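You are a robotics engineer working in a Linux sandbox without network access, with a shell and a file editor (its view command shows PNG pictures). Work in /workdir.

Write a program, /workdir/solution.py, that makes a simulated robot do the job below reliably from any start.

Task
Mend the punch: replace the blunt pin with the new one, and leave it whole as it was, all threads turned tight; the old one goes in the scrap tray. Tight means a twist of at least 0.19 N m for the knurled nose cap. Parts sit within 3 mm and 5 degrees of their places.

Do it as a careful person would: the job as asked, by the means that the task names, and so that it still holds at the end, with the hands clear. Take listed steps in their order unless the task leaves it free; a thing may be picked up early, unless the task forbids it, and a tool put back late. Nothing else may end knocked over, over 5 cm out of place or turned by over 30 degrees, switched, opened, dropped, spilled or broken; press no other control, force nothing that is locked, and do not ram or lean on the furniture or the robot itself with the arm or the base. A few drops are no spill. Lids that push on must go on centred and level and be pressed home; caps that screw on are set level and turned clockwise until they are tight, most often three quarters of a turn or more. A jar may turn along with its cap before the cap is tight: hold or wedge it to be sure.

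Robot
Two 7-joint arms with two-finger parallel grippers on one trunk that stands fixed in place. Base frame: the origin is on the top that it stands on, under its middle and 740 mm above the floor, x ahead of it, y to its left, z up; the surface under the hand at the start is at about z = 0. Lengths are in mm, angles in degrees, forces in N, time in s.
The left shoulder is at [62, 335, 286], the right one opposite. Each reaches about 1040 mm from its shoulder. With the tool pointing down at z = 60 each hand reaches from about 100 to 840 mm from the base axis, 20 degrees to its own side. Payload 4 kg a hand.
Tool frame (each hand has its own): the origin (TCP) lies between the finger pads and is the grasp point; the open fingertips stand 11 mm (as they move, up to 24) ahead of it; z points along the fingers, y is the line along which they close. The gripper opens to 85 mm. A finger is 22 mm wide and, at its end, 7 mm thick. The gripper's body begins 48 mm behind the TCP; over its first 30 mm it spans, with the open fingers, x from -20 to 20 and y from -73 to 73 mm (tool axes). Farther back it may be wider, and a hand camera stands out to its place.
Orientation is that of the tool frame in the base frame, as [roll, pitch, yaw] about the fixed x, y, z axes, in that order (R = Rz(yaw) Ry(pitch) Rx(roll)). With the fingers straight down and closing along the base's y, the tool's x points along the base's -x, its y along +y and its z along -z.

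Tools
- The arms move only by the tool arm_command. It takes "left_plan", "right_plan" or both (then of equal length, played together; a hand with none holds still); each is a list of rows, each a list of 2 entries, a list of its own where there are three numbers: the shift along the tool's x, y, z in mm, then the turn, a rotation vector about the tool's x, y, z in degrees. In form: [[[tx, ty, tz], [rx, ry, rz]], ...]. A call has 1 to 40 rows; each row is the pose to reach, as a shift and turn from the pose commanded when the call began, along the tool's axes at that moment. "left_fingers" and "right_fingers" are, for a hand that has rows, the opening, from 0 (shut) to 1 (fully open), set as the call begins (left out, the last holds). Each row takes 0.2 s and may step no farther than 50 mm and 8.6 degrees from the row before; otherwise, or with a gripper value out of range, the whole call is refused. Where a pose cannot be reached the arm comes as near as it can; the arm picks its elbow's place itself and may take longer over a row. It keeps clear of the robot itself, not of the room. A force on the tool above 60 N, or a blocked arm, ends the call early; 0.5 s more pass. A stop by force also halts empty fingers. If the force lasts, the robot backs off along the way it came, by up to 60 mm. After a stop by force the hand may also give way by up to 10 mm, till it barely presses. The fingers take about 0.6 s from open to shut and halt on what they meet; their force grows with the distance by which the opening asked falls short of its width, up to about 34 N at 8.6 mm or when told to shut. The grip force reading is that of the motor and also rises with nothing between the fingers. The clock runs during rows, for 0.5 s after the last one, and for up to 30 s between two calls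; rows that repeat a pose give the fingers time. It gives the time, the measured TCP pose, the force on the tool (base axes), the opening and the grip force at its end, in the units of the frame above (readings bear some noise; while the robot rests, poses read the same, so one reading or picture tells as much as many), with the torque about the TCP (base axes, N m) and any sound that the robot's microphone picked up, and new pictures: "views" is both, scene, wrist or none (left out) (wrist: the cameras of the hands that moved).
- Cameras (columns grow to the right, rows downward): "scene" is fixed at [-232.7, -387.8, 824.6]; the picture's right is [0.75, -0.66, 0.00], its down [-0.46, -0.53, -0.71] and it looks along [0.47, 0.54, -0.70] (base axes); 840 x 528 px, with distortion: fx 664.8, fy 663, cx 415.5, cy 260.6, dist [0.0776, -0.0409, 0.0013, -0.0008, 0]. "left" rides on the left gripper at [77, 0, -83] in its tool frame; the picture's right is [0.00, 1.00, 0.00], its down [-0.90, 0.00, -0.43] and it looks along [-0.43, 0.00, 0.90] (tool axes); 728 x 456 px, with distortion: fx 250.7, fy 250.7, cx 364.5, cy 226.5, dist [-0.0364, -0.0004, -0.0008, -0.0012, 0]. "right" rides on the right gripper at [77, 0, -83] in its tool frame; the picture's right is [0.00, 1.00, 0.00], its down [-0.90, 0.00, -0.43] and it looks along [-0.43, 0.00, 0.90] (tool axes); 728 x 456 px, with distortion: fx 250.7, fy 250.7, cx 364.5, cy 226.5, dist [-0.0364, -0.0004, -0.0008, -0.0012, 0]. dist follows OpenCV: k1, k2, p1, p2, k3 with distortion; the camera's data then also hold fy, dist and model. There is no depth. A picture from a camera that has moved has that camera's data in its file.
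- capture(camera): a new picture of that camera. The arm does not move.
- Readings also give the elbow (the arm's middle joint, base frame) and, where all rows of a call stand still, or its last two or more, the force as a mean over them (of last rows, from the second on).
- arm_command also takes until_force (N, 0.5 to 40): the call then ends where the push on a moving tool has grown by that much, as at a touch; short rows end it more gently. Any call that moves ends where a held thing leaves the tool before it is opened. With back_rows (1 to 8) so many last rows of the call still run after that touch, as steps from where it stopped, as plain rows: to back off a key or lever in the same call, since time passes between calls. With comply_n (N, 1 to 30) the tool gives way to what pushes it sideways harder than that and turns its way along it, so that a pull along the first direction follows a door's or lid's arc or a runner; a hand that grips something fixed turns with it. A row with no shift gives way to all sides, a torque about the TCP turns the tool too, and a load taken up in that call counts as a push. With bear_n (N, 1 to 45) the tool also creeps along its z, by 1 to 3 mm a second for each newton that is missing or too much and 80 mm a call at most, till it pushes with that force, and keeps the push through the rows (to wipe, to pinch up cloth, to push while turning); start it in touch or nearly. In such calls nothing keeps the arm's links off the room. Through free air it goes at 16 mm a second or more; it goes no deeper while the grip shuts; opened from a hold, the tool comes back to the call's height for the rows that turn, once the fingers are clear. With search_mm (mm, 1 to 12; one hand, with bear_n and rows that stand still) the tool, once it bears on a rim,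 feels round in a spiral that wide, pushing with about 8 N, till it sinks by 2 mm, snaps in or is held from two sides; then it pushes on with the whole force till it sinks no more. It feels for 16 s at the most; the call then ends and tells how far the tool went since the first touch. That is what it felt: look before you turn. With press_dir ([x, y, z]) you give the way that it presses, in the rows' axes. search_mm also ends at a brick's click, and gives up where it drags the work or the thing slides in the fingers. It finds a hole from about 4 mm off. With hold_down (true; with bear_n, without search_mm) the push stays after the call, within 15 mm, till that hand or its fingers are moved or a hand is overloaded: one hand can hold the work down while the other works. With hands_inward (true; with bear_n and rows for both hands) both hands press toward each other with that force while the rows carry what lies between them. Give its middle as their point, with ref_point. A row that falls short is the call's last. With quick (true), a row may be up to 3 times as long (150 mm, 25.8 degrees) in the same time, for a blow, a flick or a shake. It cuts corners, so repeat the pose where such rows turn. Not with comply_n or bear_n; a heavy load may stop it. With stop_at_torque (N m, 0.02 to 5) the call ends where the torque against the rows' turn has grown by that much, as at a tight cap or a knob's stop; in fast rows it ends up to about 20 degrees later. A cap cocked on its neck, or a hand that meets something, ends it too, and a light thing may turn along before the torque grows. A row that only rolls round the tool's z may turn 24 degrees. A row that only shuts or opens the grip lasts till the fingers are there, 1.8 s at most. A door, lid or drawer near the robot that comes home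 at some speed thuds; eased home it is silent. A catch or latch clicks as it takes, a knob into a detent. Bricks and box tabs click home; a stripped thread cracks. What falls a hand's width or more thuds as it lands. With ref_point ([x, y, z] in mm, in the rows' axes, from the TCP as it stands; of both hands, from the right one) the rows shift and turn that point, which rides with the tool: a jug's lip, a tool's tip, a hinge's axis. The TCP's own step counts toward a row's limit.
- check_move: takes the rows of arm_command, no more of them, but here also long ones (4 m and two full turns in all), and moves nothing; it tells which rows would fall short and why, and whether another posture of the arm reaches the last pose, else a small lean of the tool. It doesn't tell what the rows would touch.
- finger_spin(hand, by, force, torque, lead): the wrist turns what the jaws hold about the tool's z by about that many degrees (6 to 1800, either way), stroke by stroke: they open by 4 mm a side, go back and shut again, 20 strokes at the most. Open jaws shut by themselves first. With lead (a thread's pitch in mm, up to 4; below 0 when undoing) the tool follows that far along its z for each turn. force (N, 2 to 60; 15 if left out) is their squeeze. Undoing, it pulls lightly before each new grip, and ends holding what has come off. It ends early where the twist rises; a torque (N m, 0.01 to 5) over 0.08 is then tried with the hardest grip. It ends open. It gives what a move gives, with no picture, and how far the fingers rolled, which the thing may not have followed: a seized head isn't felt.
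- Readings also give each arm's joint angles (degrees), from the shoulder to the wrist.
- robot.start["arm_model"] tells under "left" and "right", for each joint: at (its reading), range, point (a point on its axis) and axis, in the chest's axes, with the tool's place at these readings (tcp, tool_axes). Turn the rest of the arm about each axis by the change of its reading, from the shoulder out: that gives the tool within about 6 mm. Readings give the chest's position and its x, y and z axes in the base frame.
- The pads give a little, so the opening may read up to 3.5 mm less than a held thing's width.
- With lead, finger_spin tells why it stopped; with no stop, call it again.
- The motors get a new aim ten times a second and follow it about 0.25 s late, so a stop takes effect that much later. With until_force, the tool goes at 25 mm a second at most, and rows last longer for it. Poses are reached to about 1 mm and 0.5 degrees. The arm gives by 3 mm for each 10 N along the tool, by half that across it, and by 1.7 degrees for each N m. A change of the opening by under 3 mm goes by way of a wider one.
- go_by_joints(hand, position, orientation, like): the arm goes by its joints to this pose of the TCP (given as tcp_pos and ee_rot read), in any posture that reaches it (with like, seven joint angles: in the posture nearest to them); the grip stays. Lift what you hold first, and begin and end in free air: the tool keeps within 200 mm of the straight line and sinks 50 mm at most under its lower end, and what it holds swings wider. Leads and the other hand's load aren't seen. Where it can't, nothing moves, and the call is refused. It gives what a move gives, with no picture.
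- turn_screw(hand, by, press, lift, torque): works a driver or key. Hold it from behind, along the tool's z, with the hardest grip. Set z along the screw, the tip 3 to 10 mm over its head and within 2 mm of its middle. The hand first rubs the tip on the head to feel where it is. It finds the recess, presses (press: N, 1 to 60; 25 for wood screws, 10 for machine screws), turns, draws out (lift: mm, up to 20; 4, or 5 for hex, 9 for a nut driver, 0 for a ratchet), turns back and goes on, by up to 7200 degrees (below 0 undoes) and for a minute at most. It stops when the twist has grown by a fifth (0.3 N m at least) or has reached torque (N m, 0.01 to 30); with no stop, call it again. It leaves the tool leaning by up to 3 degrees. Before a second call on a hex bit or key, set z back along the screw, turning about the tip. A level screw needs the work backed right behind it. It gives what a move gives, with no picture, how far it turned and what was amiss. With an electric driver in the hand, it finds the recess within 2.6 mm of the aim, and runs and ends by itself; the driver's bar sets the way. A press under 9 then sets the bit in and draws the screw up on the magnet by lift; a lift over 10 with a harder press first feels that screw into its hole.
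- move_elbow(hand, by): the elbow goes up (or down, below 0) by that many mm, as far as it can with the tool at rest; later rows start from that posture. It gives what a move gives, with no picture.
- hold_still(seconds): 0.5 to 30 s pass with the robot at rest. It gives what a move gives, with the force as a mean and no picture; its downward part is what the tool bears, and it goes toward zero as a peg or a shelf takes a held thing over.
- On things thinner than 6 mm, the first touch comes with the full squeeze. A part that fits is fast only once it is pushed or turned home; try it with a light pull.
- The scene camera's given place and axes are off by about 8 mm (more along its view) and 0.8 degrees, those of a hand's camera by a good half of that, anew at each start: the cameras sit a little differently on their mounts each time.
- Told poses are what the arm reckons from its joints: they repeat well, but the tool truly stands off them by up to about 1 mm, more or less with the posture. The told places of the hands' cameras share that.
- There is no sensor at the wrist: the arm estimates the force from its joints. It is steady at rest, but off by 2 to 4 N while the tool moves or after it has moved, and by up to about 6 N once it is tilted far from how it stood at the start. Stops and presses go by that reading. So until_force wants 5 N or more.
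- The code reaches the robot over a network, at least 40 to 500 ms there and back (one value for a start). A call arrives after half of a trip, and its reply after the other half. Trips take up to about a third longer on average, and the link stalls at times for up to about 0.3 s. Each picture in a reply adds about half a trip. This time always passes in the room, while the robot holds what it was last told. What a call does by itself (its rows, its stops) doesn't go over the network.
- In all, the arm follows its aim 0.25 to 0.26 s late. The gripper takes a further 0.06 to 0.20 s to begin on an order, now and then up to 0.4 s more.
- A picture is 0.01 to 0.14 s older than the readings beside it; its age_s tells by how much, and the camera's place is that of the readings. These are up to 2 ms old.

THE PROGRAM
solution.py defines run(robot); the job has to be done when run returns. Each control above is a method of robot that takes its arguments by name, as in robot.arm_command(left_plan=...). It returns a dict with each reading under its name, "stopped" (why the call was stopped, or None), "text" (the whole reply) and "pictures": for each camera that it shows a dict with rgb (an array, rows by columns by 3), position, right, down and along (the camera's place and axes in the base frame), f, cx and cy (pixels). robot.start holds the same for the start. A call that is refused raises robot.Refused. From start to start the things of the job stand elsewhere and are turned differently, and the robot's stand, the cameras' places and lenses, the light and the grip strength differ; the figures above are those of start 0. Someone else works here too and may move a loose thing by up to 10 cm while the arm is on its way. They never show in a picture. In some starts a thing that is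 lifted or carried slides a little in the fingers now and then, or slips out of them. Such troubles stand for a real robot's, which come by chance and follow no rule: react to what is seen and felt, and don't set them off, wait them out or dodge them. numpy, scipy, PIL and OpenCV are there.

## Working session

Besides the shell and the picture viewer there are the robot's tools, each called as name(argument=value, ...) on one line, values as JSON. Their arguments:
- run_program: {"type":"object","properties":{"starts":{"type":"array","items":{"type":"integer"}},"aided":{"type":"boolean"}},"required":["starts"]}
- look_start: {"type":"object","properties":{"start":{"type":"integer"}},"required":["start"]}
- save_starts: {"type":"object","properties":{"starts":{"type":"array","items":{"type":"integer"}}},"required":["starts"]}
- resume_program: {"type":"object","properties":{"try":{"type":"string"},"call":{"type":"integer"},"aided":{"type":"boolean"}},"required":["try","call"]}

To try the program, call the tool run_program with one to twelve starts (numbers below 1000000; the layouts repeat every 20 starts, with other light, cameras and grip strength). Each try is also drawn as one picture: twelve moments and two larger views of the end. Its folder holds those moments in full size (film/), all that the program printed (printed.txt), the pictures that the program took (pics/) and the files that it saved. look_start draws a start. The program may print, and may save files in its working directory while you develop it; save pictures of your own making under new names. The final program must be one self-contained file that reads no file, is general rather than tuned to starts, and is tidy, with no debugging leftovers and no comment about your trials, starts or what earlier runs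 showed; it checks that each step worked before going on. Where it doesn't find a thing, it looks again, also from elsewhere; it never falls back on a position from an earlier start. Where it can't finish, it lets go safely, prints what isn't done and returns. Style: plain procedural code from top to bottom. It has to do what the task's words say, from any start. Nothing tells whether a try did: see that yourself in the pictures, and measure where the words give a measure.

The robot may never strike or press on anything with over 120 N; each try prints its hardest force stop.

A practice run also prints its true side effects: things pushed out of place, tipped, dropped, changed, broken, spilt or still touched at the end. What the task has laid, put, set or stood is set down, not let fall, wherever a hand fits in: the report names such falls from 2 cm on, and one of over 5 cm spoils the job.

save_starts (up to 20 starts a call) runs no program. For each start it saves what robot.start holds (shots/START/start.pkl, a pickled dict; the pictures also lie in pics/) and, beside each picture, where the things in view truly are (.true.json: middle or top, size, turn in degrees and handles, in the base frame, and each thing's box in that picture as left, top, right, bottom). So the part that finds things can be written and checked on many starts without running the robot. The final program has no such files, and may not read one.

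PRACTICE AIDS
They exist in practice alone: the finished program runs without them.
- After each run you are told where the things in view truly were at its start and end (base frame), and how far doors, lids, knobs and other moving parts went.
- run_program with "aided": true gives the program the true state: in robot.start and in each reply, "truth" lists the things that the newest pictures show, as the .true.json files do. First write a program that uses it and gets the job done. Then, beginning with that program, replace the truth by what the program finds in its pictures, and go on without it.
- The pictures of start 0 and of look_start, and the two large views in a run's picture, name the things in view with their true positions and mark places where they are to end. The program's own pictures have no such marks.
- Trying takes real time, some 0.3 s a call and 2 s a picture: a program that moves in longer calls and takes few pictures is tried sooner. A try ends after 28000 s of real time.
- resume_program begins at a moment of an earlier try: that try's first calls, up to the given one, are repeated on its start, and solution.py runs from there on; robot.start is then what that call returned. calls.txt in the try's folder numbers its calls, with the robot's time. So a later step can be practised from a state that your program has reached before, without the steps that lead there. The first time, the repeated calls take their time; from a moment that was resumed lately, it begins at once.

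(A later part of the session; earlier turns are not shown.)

```bash
cd /workdir && cat tmp/dev.json && wc -l src/*.py && cat src/60_job.py
```

```text
{}
  119 src/00_head.py
  230 src/10_see.py
  147 src/20_parts.py
  149 src/30_room.py
  211 src/40_move.py
  205 src/50_look.py
  507 src/60_job.py
  108 src/dev.py
 1676 total
# ---------------------------------------------------------------- taking parts

def grasp_position(name, offset, width, axes):
    """Where the TCP must be for the pads to close on a place along a part as it rests, clear of the ground."""
    middle, axis = state["poses"][name]
    point = middle + offset * axis
    headroom = (point[2] - floor_height(point) - 1.5 - 11.0 * abs(axes[2, 0])) / -axes[2, 2]
    return point - (fingertip(width) - min(PARTS[name]["bite"], headroom)) * axes[:, 2]


def on_collar(name, position, axes):
    """Whether the pads would meet a pin's collar."""
    middle, axis = state["poses"][name]
    local = (middle - 17.0 * axis + np.linspace(-9.0, 9.0, 3)[:, None] * np.cross(axis, axes[:, 1]) - position) @ axes
    return "pin" in name and ((np.abs(local[:, 0]) < 12.5) & (local[:, 2] < fingertip(12.0) + 2.0)).any()


def upright_lean(name, axis):
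    """The lean that stands a part upright whose axis is given in the tool frame; the spring and the bush have no top."""
    if abs(axis[1]) > 0.7:
        return 110.0
    lean = math.degrees(math.atan2(axis[0], -axis[2]))
    return wrap(2.0 * (lean - 20.0)) / 2.0 + 20.0 if name in ("spring", "bush") else lean


def level_lean(name, axis):
    """The lean that lays a part level whose axis is given in the tool frame."""
    return wrap(2.0 * (upright_lean(name, axis) + 70.0)) / 2.0 + 20.0


def lean_price(lean):
    """The price of having to set a part down at a lean."""
    return 0.7 * abs(lean) if -47.0 <= lean <= 68.0 else 200.0


def way_in(position, axes, direction, gap, top=0.0):
    """The shift along a direction that takes the hand from a pose to above all loose parts, and above a given top."""
    return direction * max(0.0, max(SAFE_HEIGHT, top + 16.0) - position[2] - hang(axes, gap)) / direction[2]


def grasp_options(name, width, shifts):
    """Ways to take a part with the pads flat on its sides, or on its ends if the width is its length, and shifted off its middle.

    A grasp is dear if the part must be laid down again before it can be stood upright, or if it is like one that failed.
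    """
    part, axis, loose = PARTS[name], state["poses"][name][1], not on_punch(name)
    if not loose:
        leans, offsets = (-40.0, -25.0) if name == "old pin" else (0.0,), part["grips"][:1]
    elif width == part["width"]:
        leans, offsets = LEANS, part["grips"]
    else:
        leans, offsets = (0.0,) if "pin" in name else LEANS, (0.0,)
    target, options = state["tray" if name == "old pin" else "punch"][0], []
    for yaw, lean, offset, shift in itertools.product(bearing(axis) + YAWS, leans, offsets, shifts):
        axes = tool_axes(yaw, lean)
        position = grasp_position(name, offset, width, axes) + shift * heading(yaw)
        upright, level = upright_lean(name, axes.T @ axis), level_lean(name, axes.T @ axis)
        skew = abs(axes[:, 1] @ axis) if width == part["width"] else np.linalg.norm(np.cross(axes[:, 1], axis))
        if skew > 0.12 or width == part["width"] and on_collar(name, position, axes):
            continue
        cost = lean_price(level * 0.7) + abs(offset) if name == "old pin" else min(lean_price(upright), 150.0 + lean_price(level)) + 8.0 * offsets.index(offset)
        cost += 0.3 * abs(lean) + sum(40.0 * ((axes.T @ failed).trace() > 2.7) for failed in state["failed"])
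        if loose and not in_sight(state["poses"][name][0], position + axes @ CAMERA, name):
            cost += 40.0
        way = way_in(position, axes, -axes[:, 2], width + 16.0, 0.0 if loose else stack_top())
        for hand in HANDS if loose else [state["main"]]:
            onward = min(300.0, strain(hand, at(target, 120.0), tool_axes(bearing(target - SHOULDER[hand]), 0.0)))
            options.append((cost + onward + turning_cost(hand, yaw), hand, position, yaw, lean, way))
    return options


def reach_part(name):
    """Go to the way in of the best grasp and set the fingers; the grasp and its width.

    Narrow openings, the part's ends and grasps off its middle come last.
    """
    part = PARTS[name]
    widths = (part["width"],) if abs(state["poses"][name][1][2]) > 0.3 else (part["width"], part["length"])
    if DEV.get("ends") and len(widths) > 1 and "pin" in name and DEV["seen"].setdefault("ends" + name, []).append(1) is None and len(DEV["seen"]["ends" + name]) == 1: widths = widths[::-1]  # dev
    for shifts, width, spare in itertools.product(((0.0,), (-6.0, 6.0)), widths, (16.0, 8.0)):
        chosen = approach(ranked(grasp_options(name, width, shifts), width + spare, name))
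        if chosen:
            set_fingers(width + spare)
            return *chosen, width
    raise Blocked("the %s can't be reached" % name)


def follow(name, position, yaw):
    """Look at a loose part again and carry a grasp along with its exact pose; None if it or another has been moved."""
    view, (middle, axis) = look(), state["poses"][name]
    if in_sight(middle, view["position"], name) and not confirm_part(name, view, 12.0):
        search(name, middle)
        return None
    if not all_in_place(view):
        return None
    spin = wrap(bearing(state["poses"][name][1]) - bearing(axis))
    return state["poses"][name][0] + Rotation.from_euler("z", spin, degrees=True).apply(position - middle), yaw + spin


def grip(name, width):
    """Shut the fingers on a part and note how it sits in them; False if they met something else."""
    position, axes = measured(state["hand"])
    set_fingers(0.0)
    if abs(finger_gap() - width) > 3.5:
        return False
    middle, axis = state["poses"].pop(name)
    axis = unit(axes.T @ axis * ([1.0, 0.0, 1.0] if width == PARTS[name]["width"] else [0.0, 1.0, 0.0]))
    if (tool_axes(0.0, upright_lean(name, axis)) @ axis)[2] < -0.5:
        axis = -axis
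    state["held"], state["width"], state["failed"] = (name, axes.T @ (middle - position) * [1.0, 0.0, 1.0], axis), width, []
    return True


def held_pose():
    """The held part's pose in the base frame."""
    position, axes = measured(state["hand"])
    return position + axes @ state["held"][1], axes @ state["held"][2]


def draw_off():
    """Draw the held part straight up off the punch, from as deep as its seat."""
    name = state["held"][0]
    if not move(aim()[0] + (stack_top() + 16.0 + slack() - along_part(name, *seated(name))[0, 2]) * UP, step=4.0, until_force=25):
        raise Stuck("the %s doesn't come off the punch" % name)


def back_off():
    """Draw the hand back along its own axis to above the loose parts."""
    position, axes = state["aim"][state["hand"]]
    way = way_in(position, axes, -axes[:, 2], finger_gap())
    move(position - max(45.0, np.linalg.norm(way)) * axes[:, 2], step=20.0)


def pick(name):
    """Take a part from the punch or the table; False if it wasn't as expected, in which case it has been found anew."""
    loose = not on_punch(name)
    position, yaw, lean, width = reach_part(name)
    opening = finger_gap()
    if loose:
        grasp = follow(name, position, yaw)
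        if not grasp:
            return False
        position, yaw = grasp
    axes = tool_axes(yaw, lean)
    glide(position + axes[:, 2] * ((aim()[0] - position) @ axes[:, 2]), yaw, lean)
    if feel_to(position) and grip(name, width):
        if loose:
            move(aim()[0] + 8.0 * UP, step=4.0)
            back_off()
        else:
            draw_off()
        return True
    state["failed"].append(axes)
    set_fingers(opening)
    back_off()
    search(name, state["poses"][name][0])
    return False


# ---------------------------------------------------------------- putting parts down

def let_go():
    """Open the fingers, note where the part was left, and draw back."""
    name = state["held"][0]
    state["poses"][name], state["held"] = held_pose(), None
    set_fingers(state["width"] + 16.0)
    back_off()


def setting(point, yaw, lean):
    """The TCP's pose and way in with which the held part comes down on the ground with its middle over a point."""
    axes = tool_axes(yaw, lean)
    position = at(point - axes @ state["held"][1], floor_height(point) - hang(axes, state["width"]))
    return position, yaw, lean, way_in(position, axes, UP, state["width"])


def set_down(position, leeway):
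    """Lower the held part to a position until it is borne, and let go; False if it met something more than a leeway higher up."""
    feel_to(position + 12.0 * UP)
    move(position - 8.0 * UP, step=2.0, until_force=6)
    if aim()[0][2] > position[2] + leeway:
        return False
    let_go()
    return True


def parking_spots():
    """The best bare spots of the table with their prices: near the punch and in easy reach, but well away from all other things."""
    hand, punch, others = state["hand"], state["punch"][0], [state["poses"][name][0] for name in loose_parts()]
    spots = grid(punch, 300.0, 25.0, 0.0).reshape(-1, 3)
    bare = ndimage.minimum_filter(ndimage.uniform_filter(state["bare"], 3), 13)[map_cells(spots)[:2]] > 0.5
    rooms = np.minimum(solid_clearance(spots + 5.0 * UP), room_clearance(spots + 5.0 * UP))
    priced = []
    for spot, room in zip(spots[bare & (rooms > 45.0)], rooms[bare & (rooms > 45.0)]):
        crowding = sum(max(0.0, 120.0 - apart(spot, other)) for other in others) + max(0.0, 170.0 - apart(spot, state["tray"][0]))
        reach = min(100.0, strain(hand, at(spot, 35.0), tool_axes(bearing(spot - SHOULDER[hand]), 0.0)))
        priced.append((0.15 * apart(spot, punch) + 0.5 * (crowding + reach + max(0.0, 80.0 - room) + max(0.0, 190.0 - spot[0])), spot))
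    return sorted(priced, key=lambda entry: entry[0])[:80]


def regrasp_price(name, spot, top):
    """The price of the leaning grasp that can stand a part upright which lies at a spot with its top toward a bearing."""
    options = []
    for yaw, lean, shift in ((top, -35.0, 22.0), (top + 180.0, 55.0, 31.0)):
        position, way = at(spot, 25.0) + shift * heading(top), -130.0 * tool_axes(yaw, lean)[:, 2]
        options.append((0.5 * max(0.0, 220.0 - position[0] - way[0]), state["main"], position, yaw, lean, way))
    return min((option[0] for option in ranked(options, PARTS[name]["opening"])), default=300.0)


def parking_options():
    """Ways to put the held part on the table: upright if the hand can lean so, or else lying so that a leaning grasp can follow."""
    hand, (name, _, axis) = state["hand"], state["held"]
    upright = lean_price(upright_lean(name, axis)) < 100.0
    lean = upright_lean(name, axis) if upright else level_lean(name, axis)
    for (price, spot), yaw in itertools.product(parking_spots(), YAWS[::3]):
        position, way = setting(spot, yaw, lean)[::3]
        if strain(hand, position, tool_axes(yaw, lean)) < math.inf:
            onward = 0.0 if upright else regrasp_price(name, spot, bearing(tool_axes(yaw, lean) @ axis))
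            yield price + onward + turning_cost(hand, yaw), hand, position, yaw, lean, way


def set_aside():
    """Put the held part on a bare spot of the table that hasn't been tried, and see that it stays there."""
    name = state["held"][0]
    for _ in range(4):
        chosen = approach(ranked(parking_options(), state["width"] + 16.0))
        if not chosen:
            break
        if not all_in_place(look()):
            continue
        state["bare"][map_cells(grid(held_pose()[0], 8.0, 4.0, 0.0).reshape(-1, 3))[:2]] = 0.0
        if set_down(chosen[0], slack() + 22.0):
            state["poses"][name] = settled(name, *state["poses"][name])
            if not confirm_part(name, look(), 8.0):
                search(name, state["poses"][name][0])
            return
    raise Stuck("there is no room to set the %s down" % name)


def scrap():
    """Lay the held pin in the tray, as flat as the tray's rim lets the hand come; set it aside for a new grasp if that fails."""
    hand, (name, _, axis) = state["hand"], state["held"]
    level = level_lean(name, axis)
    for _ in range(3):
        middle, turn = state["tray"]
        options = [(20.0 * abs(math.sin(math.radians(swing))) + 0.5 * abs(level + tilt) + 0.1 * abs(tilt), hand, *setting(middle, turn + swing, level + tilt))
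                   for swing in YAWS for tilt in (-28.0, -15.0, 0.0, 15.0, 28.0)]
        chosen = approach(ranked(options, state["width"] + 16.0, load=True))
        if not chosen:
            break
        if check_tray() and set_down(chosen[0], 14.0):
            score, *pose = best_near(name, [look()], state["poses"][name][0])[1]
            state["poses"][name] = pose
            note('in tray', score, pose, truth_of(name))  # dev
            if score < 0.42 or not in_tray(name):
                search(name, middle)
            return
        locate_tray()
    set_aside()


def fit():
    """Set the held part on the punch, feeling for its seat.

    It is set aside for a new grasp if the hand can't stand it upright or if it doesn't go on. A cap that stays very high is upside down.
    """
    hand, (name, middle, axis) = state["hand"], state["held"]
    lean, seat = upright_lean(name, axis), seated(name)[0]
    way = (stack_top() + 10.0 + slack() + PARTS[name]["length"] / 2.0 - seat[2]) * UP
    options = [(turning_cost(hand, yaw), hand, seat + 6.0 * UP - tool_axes(yaw, lean) @ middle, yaw, lean, way) for yaw in YAWS]
    stack = {other: state["poses"].pop(other) for other in list(state["poses"]) if on_punch(other)}
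    best = ranked(options, PARTS[name]["opening"]) if lean_price(lean) < 100.0 else []
    state["poses"].update(stack)
    chosen = approach(best)
    if not chosen:
        return set_aside()
    look()  # dev
    position = chosen[0] - 6.0 * UP
    position = position + dev_offset(name)  # dev
    dev_perch(position)  # dev
    glide(at(position, aim()[0][2]))
    move(position - 6.0 * UP, step=3.0, until_force=7)
    if aim()[0][2] > position[2] + 2.5:
        down = state["aim"][hand][1].T @ -UP
        play([state["aim"][hand]] * 3, bear_n=6, search_mm=5, press_dir=down.tolist())
    note('fit', name, aim()[0] - position)  # dev
    too_high = aim()[0][2] - position[2]
    if name == "cap" and too_high > 40.0:
        state["held"] = name, middle, -axis
        draw_off()
        set_aside()
    elif too_high > 14.0:
        draw_off()
        set_aside()
        search(name, state["poses"][name][0])
    else:
        let_go()
        if not find_seated(name, [look()]):
            search(name, seat)


# ---------------------------------------------------------------- the cap's thread

def cap_height():
    """The TCP's height for turning the cap where it now is on its thread."""
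    return grasp_position("cap", PARTS["cap"]["grips"][0], PARTS["cap"]["width"], tool_axes(0.0, 0.0))[2]


def cap_rise():
    """How far the cap stands over the place where its thread begins."""
    return state["poses"]["cap"][0][2] - PARTS["cap"]["seat"]


def reach_cap(side):
    """Bring the main hand's open fingers round the cap, rolled to one end of a stroke."""
    hand = state["main"]
    use_hand(hand)
    outward, position = bearing(state["punch"][0] - SHOULDER[hand]), at(state["punch"][0], cap_height())
    options = [(abs(shift), hand, position, outward + shift + side * STROKE / 2.0, 0.0, (180.0 - position[2]) * UP) for shift in (0.0, 30.0, -30.0)]
    if not approach(ranked(options, PARTS["cap"]["opening"], "cap")):
        raise Stuck("the cap can't be reached")
    set_fingers(PARTS["cap"]["opening"])
    glide(at(position, 165.0))
    if not feel_to(position):
        raise Stuck("something is in the way of the cap")


def turn_cap(angle, pace, shift, **options):
    """Grip the cap, turn it and then pull or press a little; False if the turn was stopped."""
    yaw = aim()[1]
    free = roll(angle, pace, aim()[0][2] + shift, 0.0, **options)
    if abs(finger_gap() - PARTS["cap"]["width"]) > 3.5:
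        raise Stuck("the fingers don't meet the cap")
    state["poses"]["cap"] = seated("cap", np.clip(cap_rise() + THREAD_PITCH * wrap(aim()[1] - yaw) / 360.0, -THREAD_LENGTH, 0.0))
    return free


def roll_back(yaw):
    """Let go of the cap and roll back to the beginning of a stroke."""
    roll(wrap(yaw - aim()[1]) + 0.01, height=cap_height(), gap=PARTS["cap"]["opening"])
    if apart(measured(state["hand"])[0], state["punch"][0]) > 1.2:
        glide(at(state["punch"][0], cap_height()), yaw, 0.0)


def unscrew_cap():
    """Turn the cap off stroke by stroke, until a light pull lifts it, and draw it off."""
    reach_cap(-1.0)
    yaw = aim()[1]
    for stroke in range(22):
        before = measured(state["hand"])[0][2]
        turn_cap(STROKE, 12.0 if stroke == 0 else 22.0, 5.0 if stroke >= 7 else 0.0)
        if measured(state["hand"])[0][2] - before > 3.4:
            state["poses"]["cap"] = seated("cap", cap_rise() + 4.0)
            if grip("cap", PARTS["cap"]["width"]):
                draw_off()
                return True
        roll_back(yaw)
    raise Stuck("the cap doesn't come loose")


def twist():
    """The torque with which the cap resists being turned clockwise, as read."""
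    return state["reply"][state["hand"] + "_wrist_torque"][2]


def tighten(yaw):
    """Turn the cap on in small steps, let go and roll back; True if it bore a twist that shows it tight."""
    set_fingers(0.0)
    rest = twist()
    for _ in range(14):
        roll(-1.5)
        if twist() - rest > TIGHT_TWIST + 0.1:
            break
    loaded = twist()
    set_fingers(PARTS["cap"]["opening"])
    note('tight', rest, loaded, twist())  # dev
    borne = loaded - twist()
    roll_back(yaw)
    return borne > TIGHT_TWIST


def screw_cap_on():
    """Run the cap down, slowly toward the end of its thread, until it has twice proved tight, and see that it is down."""
    reach_cap(1.0)
    yaw = aim()[1]
    for stroke in range(20):
        to_go = cap_rise() + THREAD_LENGTH
        free = turn_cap(-STROKE, 22.0 if to_go > 1.0 else 6.0, -1.0, stop_at_torque=0.3)
        note('turned', stroke, free, to_go, twist())  # dev
        roll_back(yaw)
        if (not free or to_go < 0.1) and tighten(yaw) and tighten(yaw):
            back_off()
            scores = match("cap", [look()], np.array([seated("cap", -THREAD_LENGTH - 1.0)[0], seated("cap")[0]]), UP)
            note('down', scores, truth_of('cap'))  # dev
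            if stroke < 6 and scores[0] < scores[1]:
                raise Stuck("the cap has jammed high on its thread")
            return
    raise Stuck("the cap doesn't come tight")


# ---------------------------------------------------------------- the job

def choose_hand():
    """The hand that reaches both the punch and the tray most easily."""
    punch, (tray, turn) = state["punch"][0], state["tray"]

    def price(hand):
        laying = min(strain(hand, at(tray, 45.0), tool_axes(turn + end, 22.0)) for end in (0.0, 180.0))
        return strain(hand, at(punch, 105.0), tool_axes(bearing(punch - SHOULDER[hand]), 0.0)) + laying + 0.1 * apart(punch, SHOULDER[hand])

    return min(HANDS, key=price)


def prepare():
    """Find everything, choose the hand that does the work, and stow the other."""
    views = survey()
    state["main"] = choose_hand()
    state["hand"] = next(hand for hand in HANDS if hand != state["main"])
    stow()
    state["hand"] = state["main"]
    state["poses"] = {name: seated(name) for name in ("old pin", "cap")}
    map_room(views, 0.0)
    use_hand(state["main"])
    views = [read_view(picture) for picture in state["pictures"]]
    own = [view for view in views if view["hand"] == state["main"]]
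    state["tray"] = find_tray(own, state["tray"][0], 60.0) or state["tray"]
    state["poses"] = {name: seated(name, -THREAD_LENGTH * (name == "cap")) for name in ("old pin", "spring", "bush", "cap")}
    map_room(views, 130.0)
    dev_search("new pin", own, state["punch"][0])  # dev
    fits = sightings("new pin", own, state["punch"][0], 420.0)
    note('first sight', fits[:2], truth_of("new pin"))  # dev
    if fits and fits[0][0] > 0.8:
        state["poses"]["new pin"] = fits[0][1:]
    else:
        search("new pin", fits[0][1] if fits else state["punch"][0])
    map_room(views, 0.0)


def off_punch(name):
    return not on_punch(name)


def on_seat(name):
    return np.linalg.norm(state["poses"][name][0] - seated(name)[0]) < 5.0


def transfer(name, put, done, may_clear=True):
    """Take a part and put it down until it is seen to be where it belongs; find it after a drop, and clear away a part that blocks it."""
    near = state["punch"][0]
    for _ in range(10):
        if name not in state["poses"]:
            search(name, near)
        if done(name):
            return
        try:
            if unscrew_cap() if name == "cap" and on_punch(name) and cap_rise() < -4.0 else pick(name):
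                put()
        except Dropped:
            near, state["held"] = held_pose()[0], None
            note('DROPPED', name, near)  # dev
        except Blocked:
            place = state["poses"][name][0]
            distance, neighbour = min(((apart(state["poses"][other][0], place), other) for other in loose_parts() if other != name), default=(math.inf, None))
            if distance > 90.0 or not may_clear:
                raise
            note('CLEAR', neighbour, distance)  # dev
            transfer(neighbour, set_aside, lambda other: apart(state["poses"][other][0], place) > distance + 20.0, False)
    raise Stuck("the %s doesn't get where it belongs" % name)


def give_up():
    """Set down what is held and raise the hand."""
    try:
        if state["held"]:
            set_aside()
    except (Stuck, Dropped, state["robot"].Refused):
        pass
    if state["held"]:
        state["held"] = None
        feel_to(at(aim()[0], 25.0))
    set_fingers(60.0)
    move(at(aim()[0], max(aim()[0][2], 300.0)))


def run(robot):
    state.clear()
    state.update(robot=robot, reply=robot.start, hand="left", held=None, failed=[], pictures=[], poses={}, hue={}, mount={})
    state.update({"aim": {hand: measured(hand) for hand in HANDS}, "punch by": {}})
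    steps = [("find the punch, the tray and the new pin", prepare)]
    steps += [("take the %s off" % name, functools.partial(transfer, name, set_aside, off_punch)) for name in ("cap", "bush", "spring")]
    steps += [("scrap the old pin", functools.partial(transfer, "old pin", scrap, in_tray))]
    steps += [("fit the %s" % name, functools.partial(transfer, name, fit, on_seat)) for name in ("new pin", "spring", "bush", "cap")]
    steps += [("tighten the cap", screw_cap_on)]
    steps = dev_steps(steps)  # dev
    for number, (label, step) in enumerate(steps):
        note('=====', label)  # dev
        try:
            step()
        except (Stuck, robot.Refused) as trouble:
            note('STUCK', trouble)  # dev
            if DEV.get("go on"): give_up(); continue  # dev
            print("Stopped: %s. Not done: %s." % (trouble, "; ".join(label for label, _ in steps[number:])))
            return give_up()
    glide(at(aim()[0], 260.0))
    print("The punch is mended and the old pin is in the scrap tray.")
```

```bash
cd /workdir && cat src/00_head.py src/10_see.py
```

```text
"""Mend the marking punch: strip it, scrap the blunt pin, and build it up again round the new pin.

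Lengths are in mm and angles in degrees, in the base frame unless said otherwise. A hand's
orientation is a yaw (the side that its camera is on) and a lean (the fingers tip toward that side).
"""
import functools
import itertools
import math

import cv2
import numpy as np
from scipy import ndimage, optimize
from scipy.spatial.transform import Rotation

HANDS = ("left", "right")
SIDE = {"left": 1.0, "right": -1.0}
SHOULDER = {"left": np.array([62.0, 335.0, 286.0]), "right": np.array([62.0, -335.0, 286.0])}
UP = np.array([0.0, 0.0, 1.0])
CAMERA = np.array([77.0, 0.0, -83.0])
UPPER_ARM, FOREARM, WRIST_LENGTH, ELBOW_SAG = 421.0, 314.0, 310.0, 45.0
CIRCLE = np.array([(math.cos(angle), math.sin(angle)) for angle in np.radians(np.arange(0.0, 360.0, 5.0))])

MAP_CENTRE, MAP_HALF, MAP_PITCH = (440.0, 0.0), 560.0, 4.0
MAP_LEVELS = (0, 15, 30, 45, 65, 85, 110, 140, 170, 200, 235, 270, 300)

THREAD_PITCH, THREAD_LENGTH, STROKE = 1.5, 6.0, 160.0
TIGHT_TWIST = 0.3
SAFE_HEIGHT, REAR_LIMIT, FULL_GAP = 92.0, -190.0, 85.0
YAWS = np.arange(-180.0, 180.0, 15.0)
LEANS = (0.0, -15.0, 15.0, -25.0, 25.0, -35.0, 35.0, 45.0, 55.0)

# Each part is a solid of revolution. Its pose is its middle and the axis from its foot to its top.
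#   profile, rims: (distance from the foot, radius) of its outline and of its visible circles; one listed twice counts double
#   lying, droop: the height of its middle and its slope when it lies
#   grips, bite: how far from its middle it may be gripped, the best first, and how far the fingertips pass that place
#   width, opening: the finger gap on it and round it
#   seat: the height of its middle when it is set on the punch
PIN = dict(rims=[(19, 10.5), (23, 10.5)], radius=10.5, lying=8.7, droop=5.5, bite=16.0, width=12.0, opening=28.0, seat=97.0)
PIN_TAIL = [(0, 6), (19, 6), (19.01, 10.5), (23, 10.5), (23.01, 6)]
PARTS = {
    "old pin": dict(PIN, profile=PIN_TAIL + [(74, 6), (79, 3.5)], length=79.0, grips=(22.0, 6.0, -3.0, -33.0), colour="dark"),
    "new pin": dict(PIN, profile=PIN_TAIL + [(68, 6), (80, 0.8)], length=80.0, grips=(8.0, -3.0, 18.0), colour="steel"),
    "spring": dict(profile=[(0, 9.8), (22, 9.8)], rims=[(0, 9.5), (22, 9.5)] + 2 * [(0, 6.5), (22, 6.5)], length=22.0, radius=10.5,
                   lying=10.5, droop=0.0, grips=(0.0,), bite=7.0, width=21.0, opening=37.0, seat=91.0, colour="green"),
    "bush": dict(profile=[(0, 11), (16, 11)], rims=[(0, 7), (0, 11), (16, 11), (16, 7)], length=16.0, radius=11.0,
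                 lying=11.0, droop=0.0, grips=(0.0,), bite=5.5, width=22.0, opening=38.0, seat=110.0, colour="bronze"),
    "cap": dict(profile=[(0, 18), (55, 18), (58, 16)], rims=[(0, 15), (0, 18), (58, 16), (58, 6.7)], length=58.0, radius=18.0,
                lying=18.5, droop=0.0, grips=(6.0, -7.0, 16.0), bite=15.0, width=36.0, opening=52.0, seat=100.0, colour="black"),
}

state = {}


class Stuck(Exception):
    """A step can't be done."""


class Blocked(Stuck):
    """There is no room for the hand round a part."""


class Dropped(Exception):
    """The held part has left the fingers."""


# ---------------------------------------------------------------- geometry

def heading(angle):
    return np.array([math.cos(math.radians(angle)), math.sin(math.radians(angle)), 0.0])


def bearing(vector):
    return math.degrees(math.atan2(vector[1], vector[0]))


def wrap(angle):
    return (angle + 180.0) % 360.0 - 180.0


def unit(vectors):
    return vectors / np.maximum(np.linalg.norm(vectors, axis=-1, keepdims=True), 1e-9)


def at(point, height):
    return np.array([point[0], point[1], height], float)


def apart(first, second):
    """The level distance between two points."""
    return math.hypot(first[0] - second[0], first[1] - second[1])


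def grid(centre, half, pitch, height):
    """A level square of points round a centre, indexed by x, then y."""
    steps = np.arange(-half, half + pitch / 2, pitch)
    x, y = np.meshgrid(centre[0] + steps, centre[1] + steps, indexing="ij")
    return np.dstack([x, y, np.full(x.shape, float(height))])


def along_part(name, middle, axis, count=2):
    """Evenly spaced points on a part's axis, from its foot to its top."""
    return middle + np.linspace(-0.5, 0.5, count)[:, None] * PARTS[name]["length"] * axis


def tool_axes(yaw, lean):
    sin, cos = math.sin(math.radians(lean)), math.cos(math.radians(lean))
    return np.column_stack([cos * heading(yaw) + sin * UP, heading(yaw - 90.0), sin * heading(yaw) - cos * UP])


def yaw_and_lean(axes):
    yaw = wrap(bearing(axes[:, 1]) + 90.0)
    return yaw, math.degrees(math.atan2(axes[:, 2] @ heading(yaw), -axes[2, 2]))


def fingertip(gap):
    """How far the fingertips stand ahead of the TCP at a finger gap."""
    return 24.0 - 13.0 * (gap / FULL_GAP) ** 3


# ---------------------------------------------------------------- pictures

def project(view, points):
    """Pixels of base-frame points; those behind or far beside the camera land outside the picture."""
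    local = (points - view["position"].astype(points.dtype)) @ view["axes"].astype(points.dtype)
    depth = np.maximum(local[..., 2], 1e-3)
    x, y = local[..., 0] / depth, local[..., 1] / depth
    k1, k2, p1, p2 = map(float, view["dist"][:4])
    square = np.minimum(x * x + y * y, 4.5)
    radial = 1.0 + square * (k1 + k2 * square)
    x, y = np.clip(x, -3.0, 3.0), np.clip(y, -3.0, 3.0)
    column = x * radial + 2 * p1 * x * y + p2 * (square + 2 * x * x)
    row = y * radial + 2 * p2 * x * y + p1 * (square + 2 * y * y)
    pixels = np.stack([view["f"] * column + view["cx"], view["fy"] * row + view["cy"]], -1)
    return np.where(local[..., 2:] > 5.0, pixels, -1000.0)


def sample(image, pixels):
    """Values of an image at an array of pixels, zero outside it; a mask of bytes gives 0 to 1."""
    flat = pixels.reshape(-1, 2).astype(np.float32)
    padded = np.zeros((-(-len(flat) // 1024) * 1024, 2), np.float32)
    padded[:len(flat)] = flat
    values = cv2.remap(image, padded.reshape(-1, 1024, 2), None, cv2.INTER_LINEAR)
    values = values.reshape((-1,) + image.shape[2:])[:len(flat)].reshape(pixels.shape[:-1] + image.shape[2:])
    return values / np.float32(255.0) if image.dtype == np.uint8 else values


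def new_view(hand, picture, gap):
    """A hand camera's picture with its told pose and the tool's pose, opening and load at that moment."""
    view = {key: picture[key] for key in ("rgb", "f", "fy", "cx", "cy", "dist")}
    told = np.column_stack([picture["right"], picture["down"], picture["along"]])
    view.update(hand=hand, told=(np.array(picture["position"], float), told), tool=measured(hand), gap=gap, load=[held_points()] if state["held"] else [])
    return view


def mounted(view, error):
    """The view with its camera shifted and turned on its mount by six values."""
    position, axes = view["told"]
    return dict(view, position=position + axes @ error[:3], axes=axes @ Rotation.from_rotvec(error[3:6], degrees=True).as_matrix())


def tones(rgb, blur):
    """Red against green, green against blue, and brightness, all as logarithms."""
    logs = np.log(cv2.GaussianBlur(rgb.astype(np.float32), (0, 0), blur) + 12.0)
    return np.dstack([logs[..., 0] - logs[..., 1], logs[..., 1] - logs[..., 2], logs.mean(2)])


def table_hue(views):
    """The commonest bright hue in front of the robot, as one camera sees it."""
    values = np.concatenate([sample(tones(view["rgb"], 1.5), project(mounted(view, np.zeros(6)), grid((330, 0), 250, 8, 0))).reshape(-1, 3) for view in views])
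    hues = values[values[:, 2] > np.percentile(values[:, 2], 90) - 0.6, :2]
    hue = np.median(hues, 0)
    for _ in range(4):
        hue = hues[np.linalg.norm(hues - hue, axis=1) < 0.05].mean(0)
    return hue


def gripper_mask(view):
    """The pixels that the hand's own gripper and what it holds leave free."""
    half = view["gap"] / 2.0
    tip = fingertip(view["gap"])
    pad = [(x, y, z) for x in (-12.0, 12.0) for y, z in ((half - 0.5, tip + 1.5), (half + 9.0, tip + 1.5), (half - 0.5, tip - 40.0), (half + 17.0, tip - 30.0))]
    links = [(x, y, z) for x in (-20.0, 20.0) for y, z in ((half + 2.0, tip - 38.0), (half + 30.0, tip - 34.0), (8.0, -70.0), (75.0, -70.0))]
    body = [(x, y, -48.0) for x in (-40.0, 30.0) for y in (-38.0, 38.0)]
    free = np.full(view["rgb"].shape[:2], 255, np.uint8)
    origin, axes = view["tool"]
    for points in [pad, links, body] + view["load"]:
        for side in (-1.0, 1.0):
            pixels = project(view, origin + (np.array(points) * [1.0, side, 1.0]) @ axes.T)
            cv2.fillConvexPoly(free, cv2.convexHull(np.round(pixels).astype(np.int32)), 0)
    return free


def oddness(tone):
    """How much each pixel differs from the ground around it, from 0 to 255."""
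    scale = np.float32([150.0, 150.0, 50.0])
    ground = (cv2.medianBlur(np.clip(128.0 + tone * scale, 0, 255).astype(np.uint8), 51) - np.float32(128.0)) / scale
    return np.minimum(255.0 * np.linalg.norm((tone - ground) / np.float32([0.15, 0.15, 0.5]), axis=2), 255.0).astype(np.uint8)


def edge_field(tone):
    """Each pixel's edge direction as a doubled angle, scaled against the contrast around it."""
    weighted = tone * np.float32([2.0, 2.0, 1.0])
    across, along = (cv2.Sobel(weighted, cv2.CV_32F, *order, scale=0.125) for order in ((1, 0), (0, 1)))
    energy = (across ** 2 + along ** 2).sum(2)
    floor = 4.0 * np.percentile(energy, 25) + 0.012 ** 2
    scale = np.sqrt((energy + floor) * (cv2.GaussianBlur(energy, (0, 0), 2.5) + floor))
    return np.dstack([(across ** 2 - along ** 2).sum(2), 2.0 * (across * along).sum(2)]) / scale[..., None]


def read_view(view):
    """The view with its corrected pose, colour masks and edges."""
    view = mounted(view, state["mount"].get(view["hand"], np.zeros(6)))
    free = gripper_mask(view)
    tone = tones(view["rgb"], 1.2)
    tone[..., :2] -= state["hue"][view["hand"]]
    like_table = (np.abs(tone[..., 0]) < 0.07) & (tone[..., 1] > -0.08) & (tone[..., 1] < 0.14) & (free > 0)
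    tone[..., 2] -= np.percentile(tone[like_table, 2], 60) if like_table.any() else 5.0
    red, yellow, light = cv2.split(tone)
    masks = {"table": like_table & (light > -0.8),
             "blue": yellow < -0.4,
             "red": (red > 0.4) & (yellow < 0.25) & (light > -1.7),
             "black": (light < -1.05) & (yellow < 0.3),
             "yellow": (yellow > 0.25) & (red > -0.1) & (light > -1.7),
             "green": (red < -0.3) & (yellow > -0.15),
             "bronze": (yellow > 0.17) & (red > 0.0) & (light > -1.3)}
    masks["ground"], odd = masks["table"] | masks["yellow"], oddness(tone) & free
    view.update({name: mask * free for name, mask in masks.items()})
    view.update(steel=odd * ((yellow < 0.2) & (yellow > -0.5) & (np.abs(red) < 0.25) & (light > -1.2)), dark=odd * (masks["red"] | (light < -0.5) & (yellow < 0.3)))
    view.update(free=free, edges=edge_field(tones(view["rgb"], 0.8)) * (free > 0)[..., None])
    return view


def share(views, name, points, spread=0):
    """For each point, the share of the views that see it in which it falls on a mask."""
    hits, seen = 0.0, 0.0
    for view in views:
        pixels = project(view, points)
        mask = cv2.dilate(view[name], np.ones((spread, spread))) if spread else view[name]
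        hits, seen = hits + sample(mask & view["free"], pixels), seen + sample(view["free"], pixels)
    return hits / np.maximum(seen, min(2.0, len(views)))


# ---------------------------------------------------------------- the punch and the cameras' mounts

def find_punch(views):
    """Where a red tip stands over a black cap over a blue block, or None."""
    def layer(name, height, spread=0):
        return share(views, name, grid(MAP_CENTRE, MAP_HALF, MAP_PITCH, height), spread)
    blue = ndimage.uniform_filter(layer("blue", 30.0), 15)
    score = ndimage.gaussian_filter(blue * layer("black", 100.0) * layer("red", 129.0, 7), 1.0)
    best = np.unravel_index(score.argmax(), score.shape)
    return grid(MAP_CENTRE, MAP_HALF, MAP_PITCH, 0.0)[best] if score[best] > 0.15 else None


def screw_places(centre, turn):
    return np.array([at(centre, 12.7) + i * 51.0 * heading(turn) + j * 36.0 * heading(turn + 90.0) for i in (-1, 1) for j in (-1, 1)])


def find_screws(views, centre, slack):
    """The plate's turn, and (view number, screw number, pixel) for each of its screws that shows."""
    plane = grid(centre, 95.0, 0.5, 12.7)
    ring = np.exp(-((np.hypot(*np.mgrid[-13:14, -13:14]) * 0.5 - 3.3) / 1.5) ** 2).astype(np.float32)
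    matches = []
    for view in views:
        level = sample(cv2.cvtColor(view["rgb"], cv2.COLOR_RGB2GRAY).astype(np.float32), project(view, plane))
        matches.append(cv2.matchTemplate(np.pad(level, 13, mode="edge"), ring, cv2.TM_CCOEFF_NORMED))
    wide = [cv2.GaussianBlur(cv2.dilate(np.maximum(match, 0.0) ** 3, np.ones((slack, slack))), (0, 0), 2.0) for match in matches]

    def cells(turn):
        return np.round((screw_places(centre, turn) - plane[0, 0])[:, :2] / 0.5).astype(int)

    def votes(image, turn):
        return sum(image[i - 44:i + 45, j - 44:j + 45] for i, j in cells(turn))

    turn = max(np.arange(0.0, 180.0, 1.5), key=lambda angle: sum(votes(image, angle).max() for image in wide))
    sightings = []
    for number, (view, match, image) in enumerate(zip(views, matches, wide)):
        shift = np.array(ndimage.maximum_position(votes(image, turn))) - 44
        for screw, corner in enumerate(cells(turn) + shift - slack):
            i, j = corner + ndimage.maximum_position(match[corner[0]:corner[0] + 2 * slack + 1, corner[1]:corner[1] + 2 * slack + 1])
            if match[i, j] > 0.62:
                middle = np.array(ndimage.center_of_mass(np.maximum(match[i - 3:i + 4, j - 3:j + 4] - match[i, j] + 0.2, 0.0))) - 3.0
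                sightings.append((number, screw, project(view, plane[i, j] + 0.5 * at(middle, 0.0))))
    return turn, sightings


def fit_mount(views, centre):
    """The camera's error on its mount and the punch's axis and turn, from the plate's screws, or None."""
    error = np.zeros(6)
    for slack in (13, 7):
        turn, sightings = find_screws([mounted(view, error) for view in views], centre, slack)
        if len(sightings) < 12:
            return None

        def misfit(values):
            moved, places = [mounted(view, values) for view in views], screw_places(values[6:8], values[8])
            misses = [project(moved[number], places[screw]) - pixel for number, screw, pixel in sightings]
            return np.concatenate(misses + [values[:3] * 0.02, values[3:6] * 0.2])

        fit = optimize.least_squares(misfit, np.r_[error, centre[:2], turn], loss="cauchy", f_scale=0.6, x_scale="jac")
        error, centre, turn = fit.x[:6], at(fit.x[6:8], 0.0), fit.x[8]
    return (error, centre, turn) if np.percentile(np.abs(fit.fun), 80) < 0.8 else None


# ---------------------------------------------------------------- the tray and the room

def find_tray(views, near, half):
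    """The middle of the yellow tray and the direction of its long side, or None."""
    plane = grid(near, half + 102.0, 3.0, 0.0)
    yellow, other = 0.0, 0.0
    for view in views:
        foot, rim = project(view, plane), project(view, plane + 27.0 * UP)
        rest = view["free"] & ~view["black"] & ~view["yellow"]
        yellow += np.minimum(sample(view["yellow"], foot), sample(view["yellow"], rim))
        other += np.maximum(sample(rest, foot), sample(rest, rim))
    evidence, known = (yellow - other) / np.maximum(yellow + other, 1.0), np.minimum(yellow + other, 1.0)
    offsets = grid((0.0, 0.0), 102.0, 3.0, 0.0)
    best = (0.0, None, None)
    for turn in np.arange(0.0, 180.0, 3.0):
        outside = np.maximum(np.abs(offsets @ heading(turn)) - 65.0, np.abs(offsets @ heading(turn + 90.0)) - 50.0)
        template = np.where(outside < 14.0, np.clip(-outside / 2.0, -1.0, 1.0), 0.0).astype(np.float32)
        weight = np.maximum(cv2.matchTemplate(known, np.abs(template), cv2.TM_CCORR), 0.3 * np.abs(template).sum())
        score = cv2.matchTemplate(evidence, template, cv2.TM_CCORR) / weight
        best = max(best, (score.max(), at(plane[34:, 34:][ndimage.maximum_position(score)], 0.0), turn), key=lambda entry: entry[0])
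    note('tray', best)  # dev
    return best[1:] if best[0] > 0.5 else None


def find_edges(views):
    """How far the table reaches ahead, to the left and to the right; no less than the room that the arms take at rest."""
    cells = grid((1020.0, 0.0), 900.0, 10.0, 0.0)
    x, y, _ = cells[ndimage.binary_opening(share(views, "table", cells) > 0.4, iterations=2)].T
    return {"ahead": max(np.percentile(x, 99.5), 650.0), "left": max(np.percentile(y, 99.5), 425.0), "right": max(np.percentile(-y, 99.5), 425.0)}


def height_map(views):
    """For each cell of the table, the lowest height at which some view looks through to bare table."""
    masks = [cv2.erode(cv2.morphologyEx(view["table"], cv2.MORPH_CLOSE, np.ones((3, 3))), np.ones((3, 3))) for view in views]
    heights = np.full(grid(MAP_CENTRE, MAP_HALF, MAP_PITCH, 0.0).shape[:2], 300.0)
    for height in MAP_LEVELS[:-1]:
        closed = heights == 300.0
        points = grid(MAP_CENTRE, MAP_HALF, MAP_PITCH, height)[closed]
        pixels = [project(view, points) for view in views]
        through = sum(sample(mask, place) for mask, place in zip(masks, pixels))
        seen = sum(sample(view["free"], place) for view, place in zip(views, pixels))
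        heights[closed] = np.where(through > np.clip(0.4 * seen, 0.9, 2.5), height, 300.0)
    return ndimage.grey_closing(heights, 5)
```

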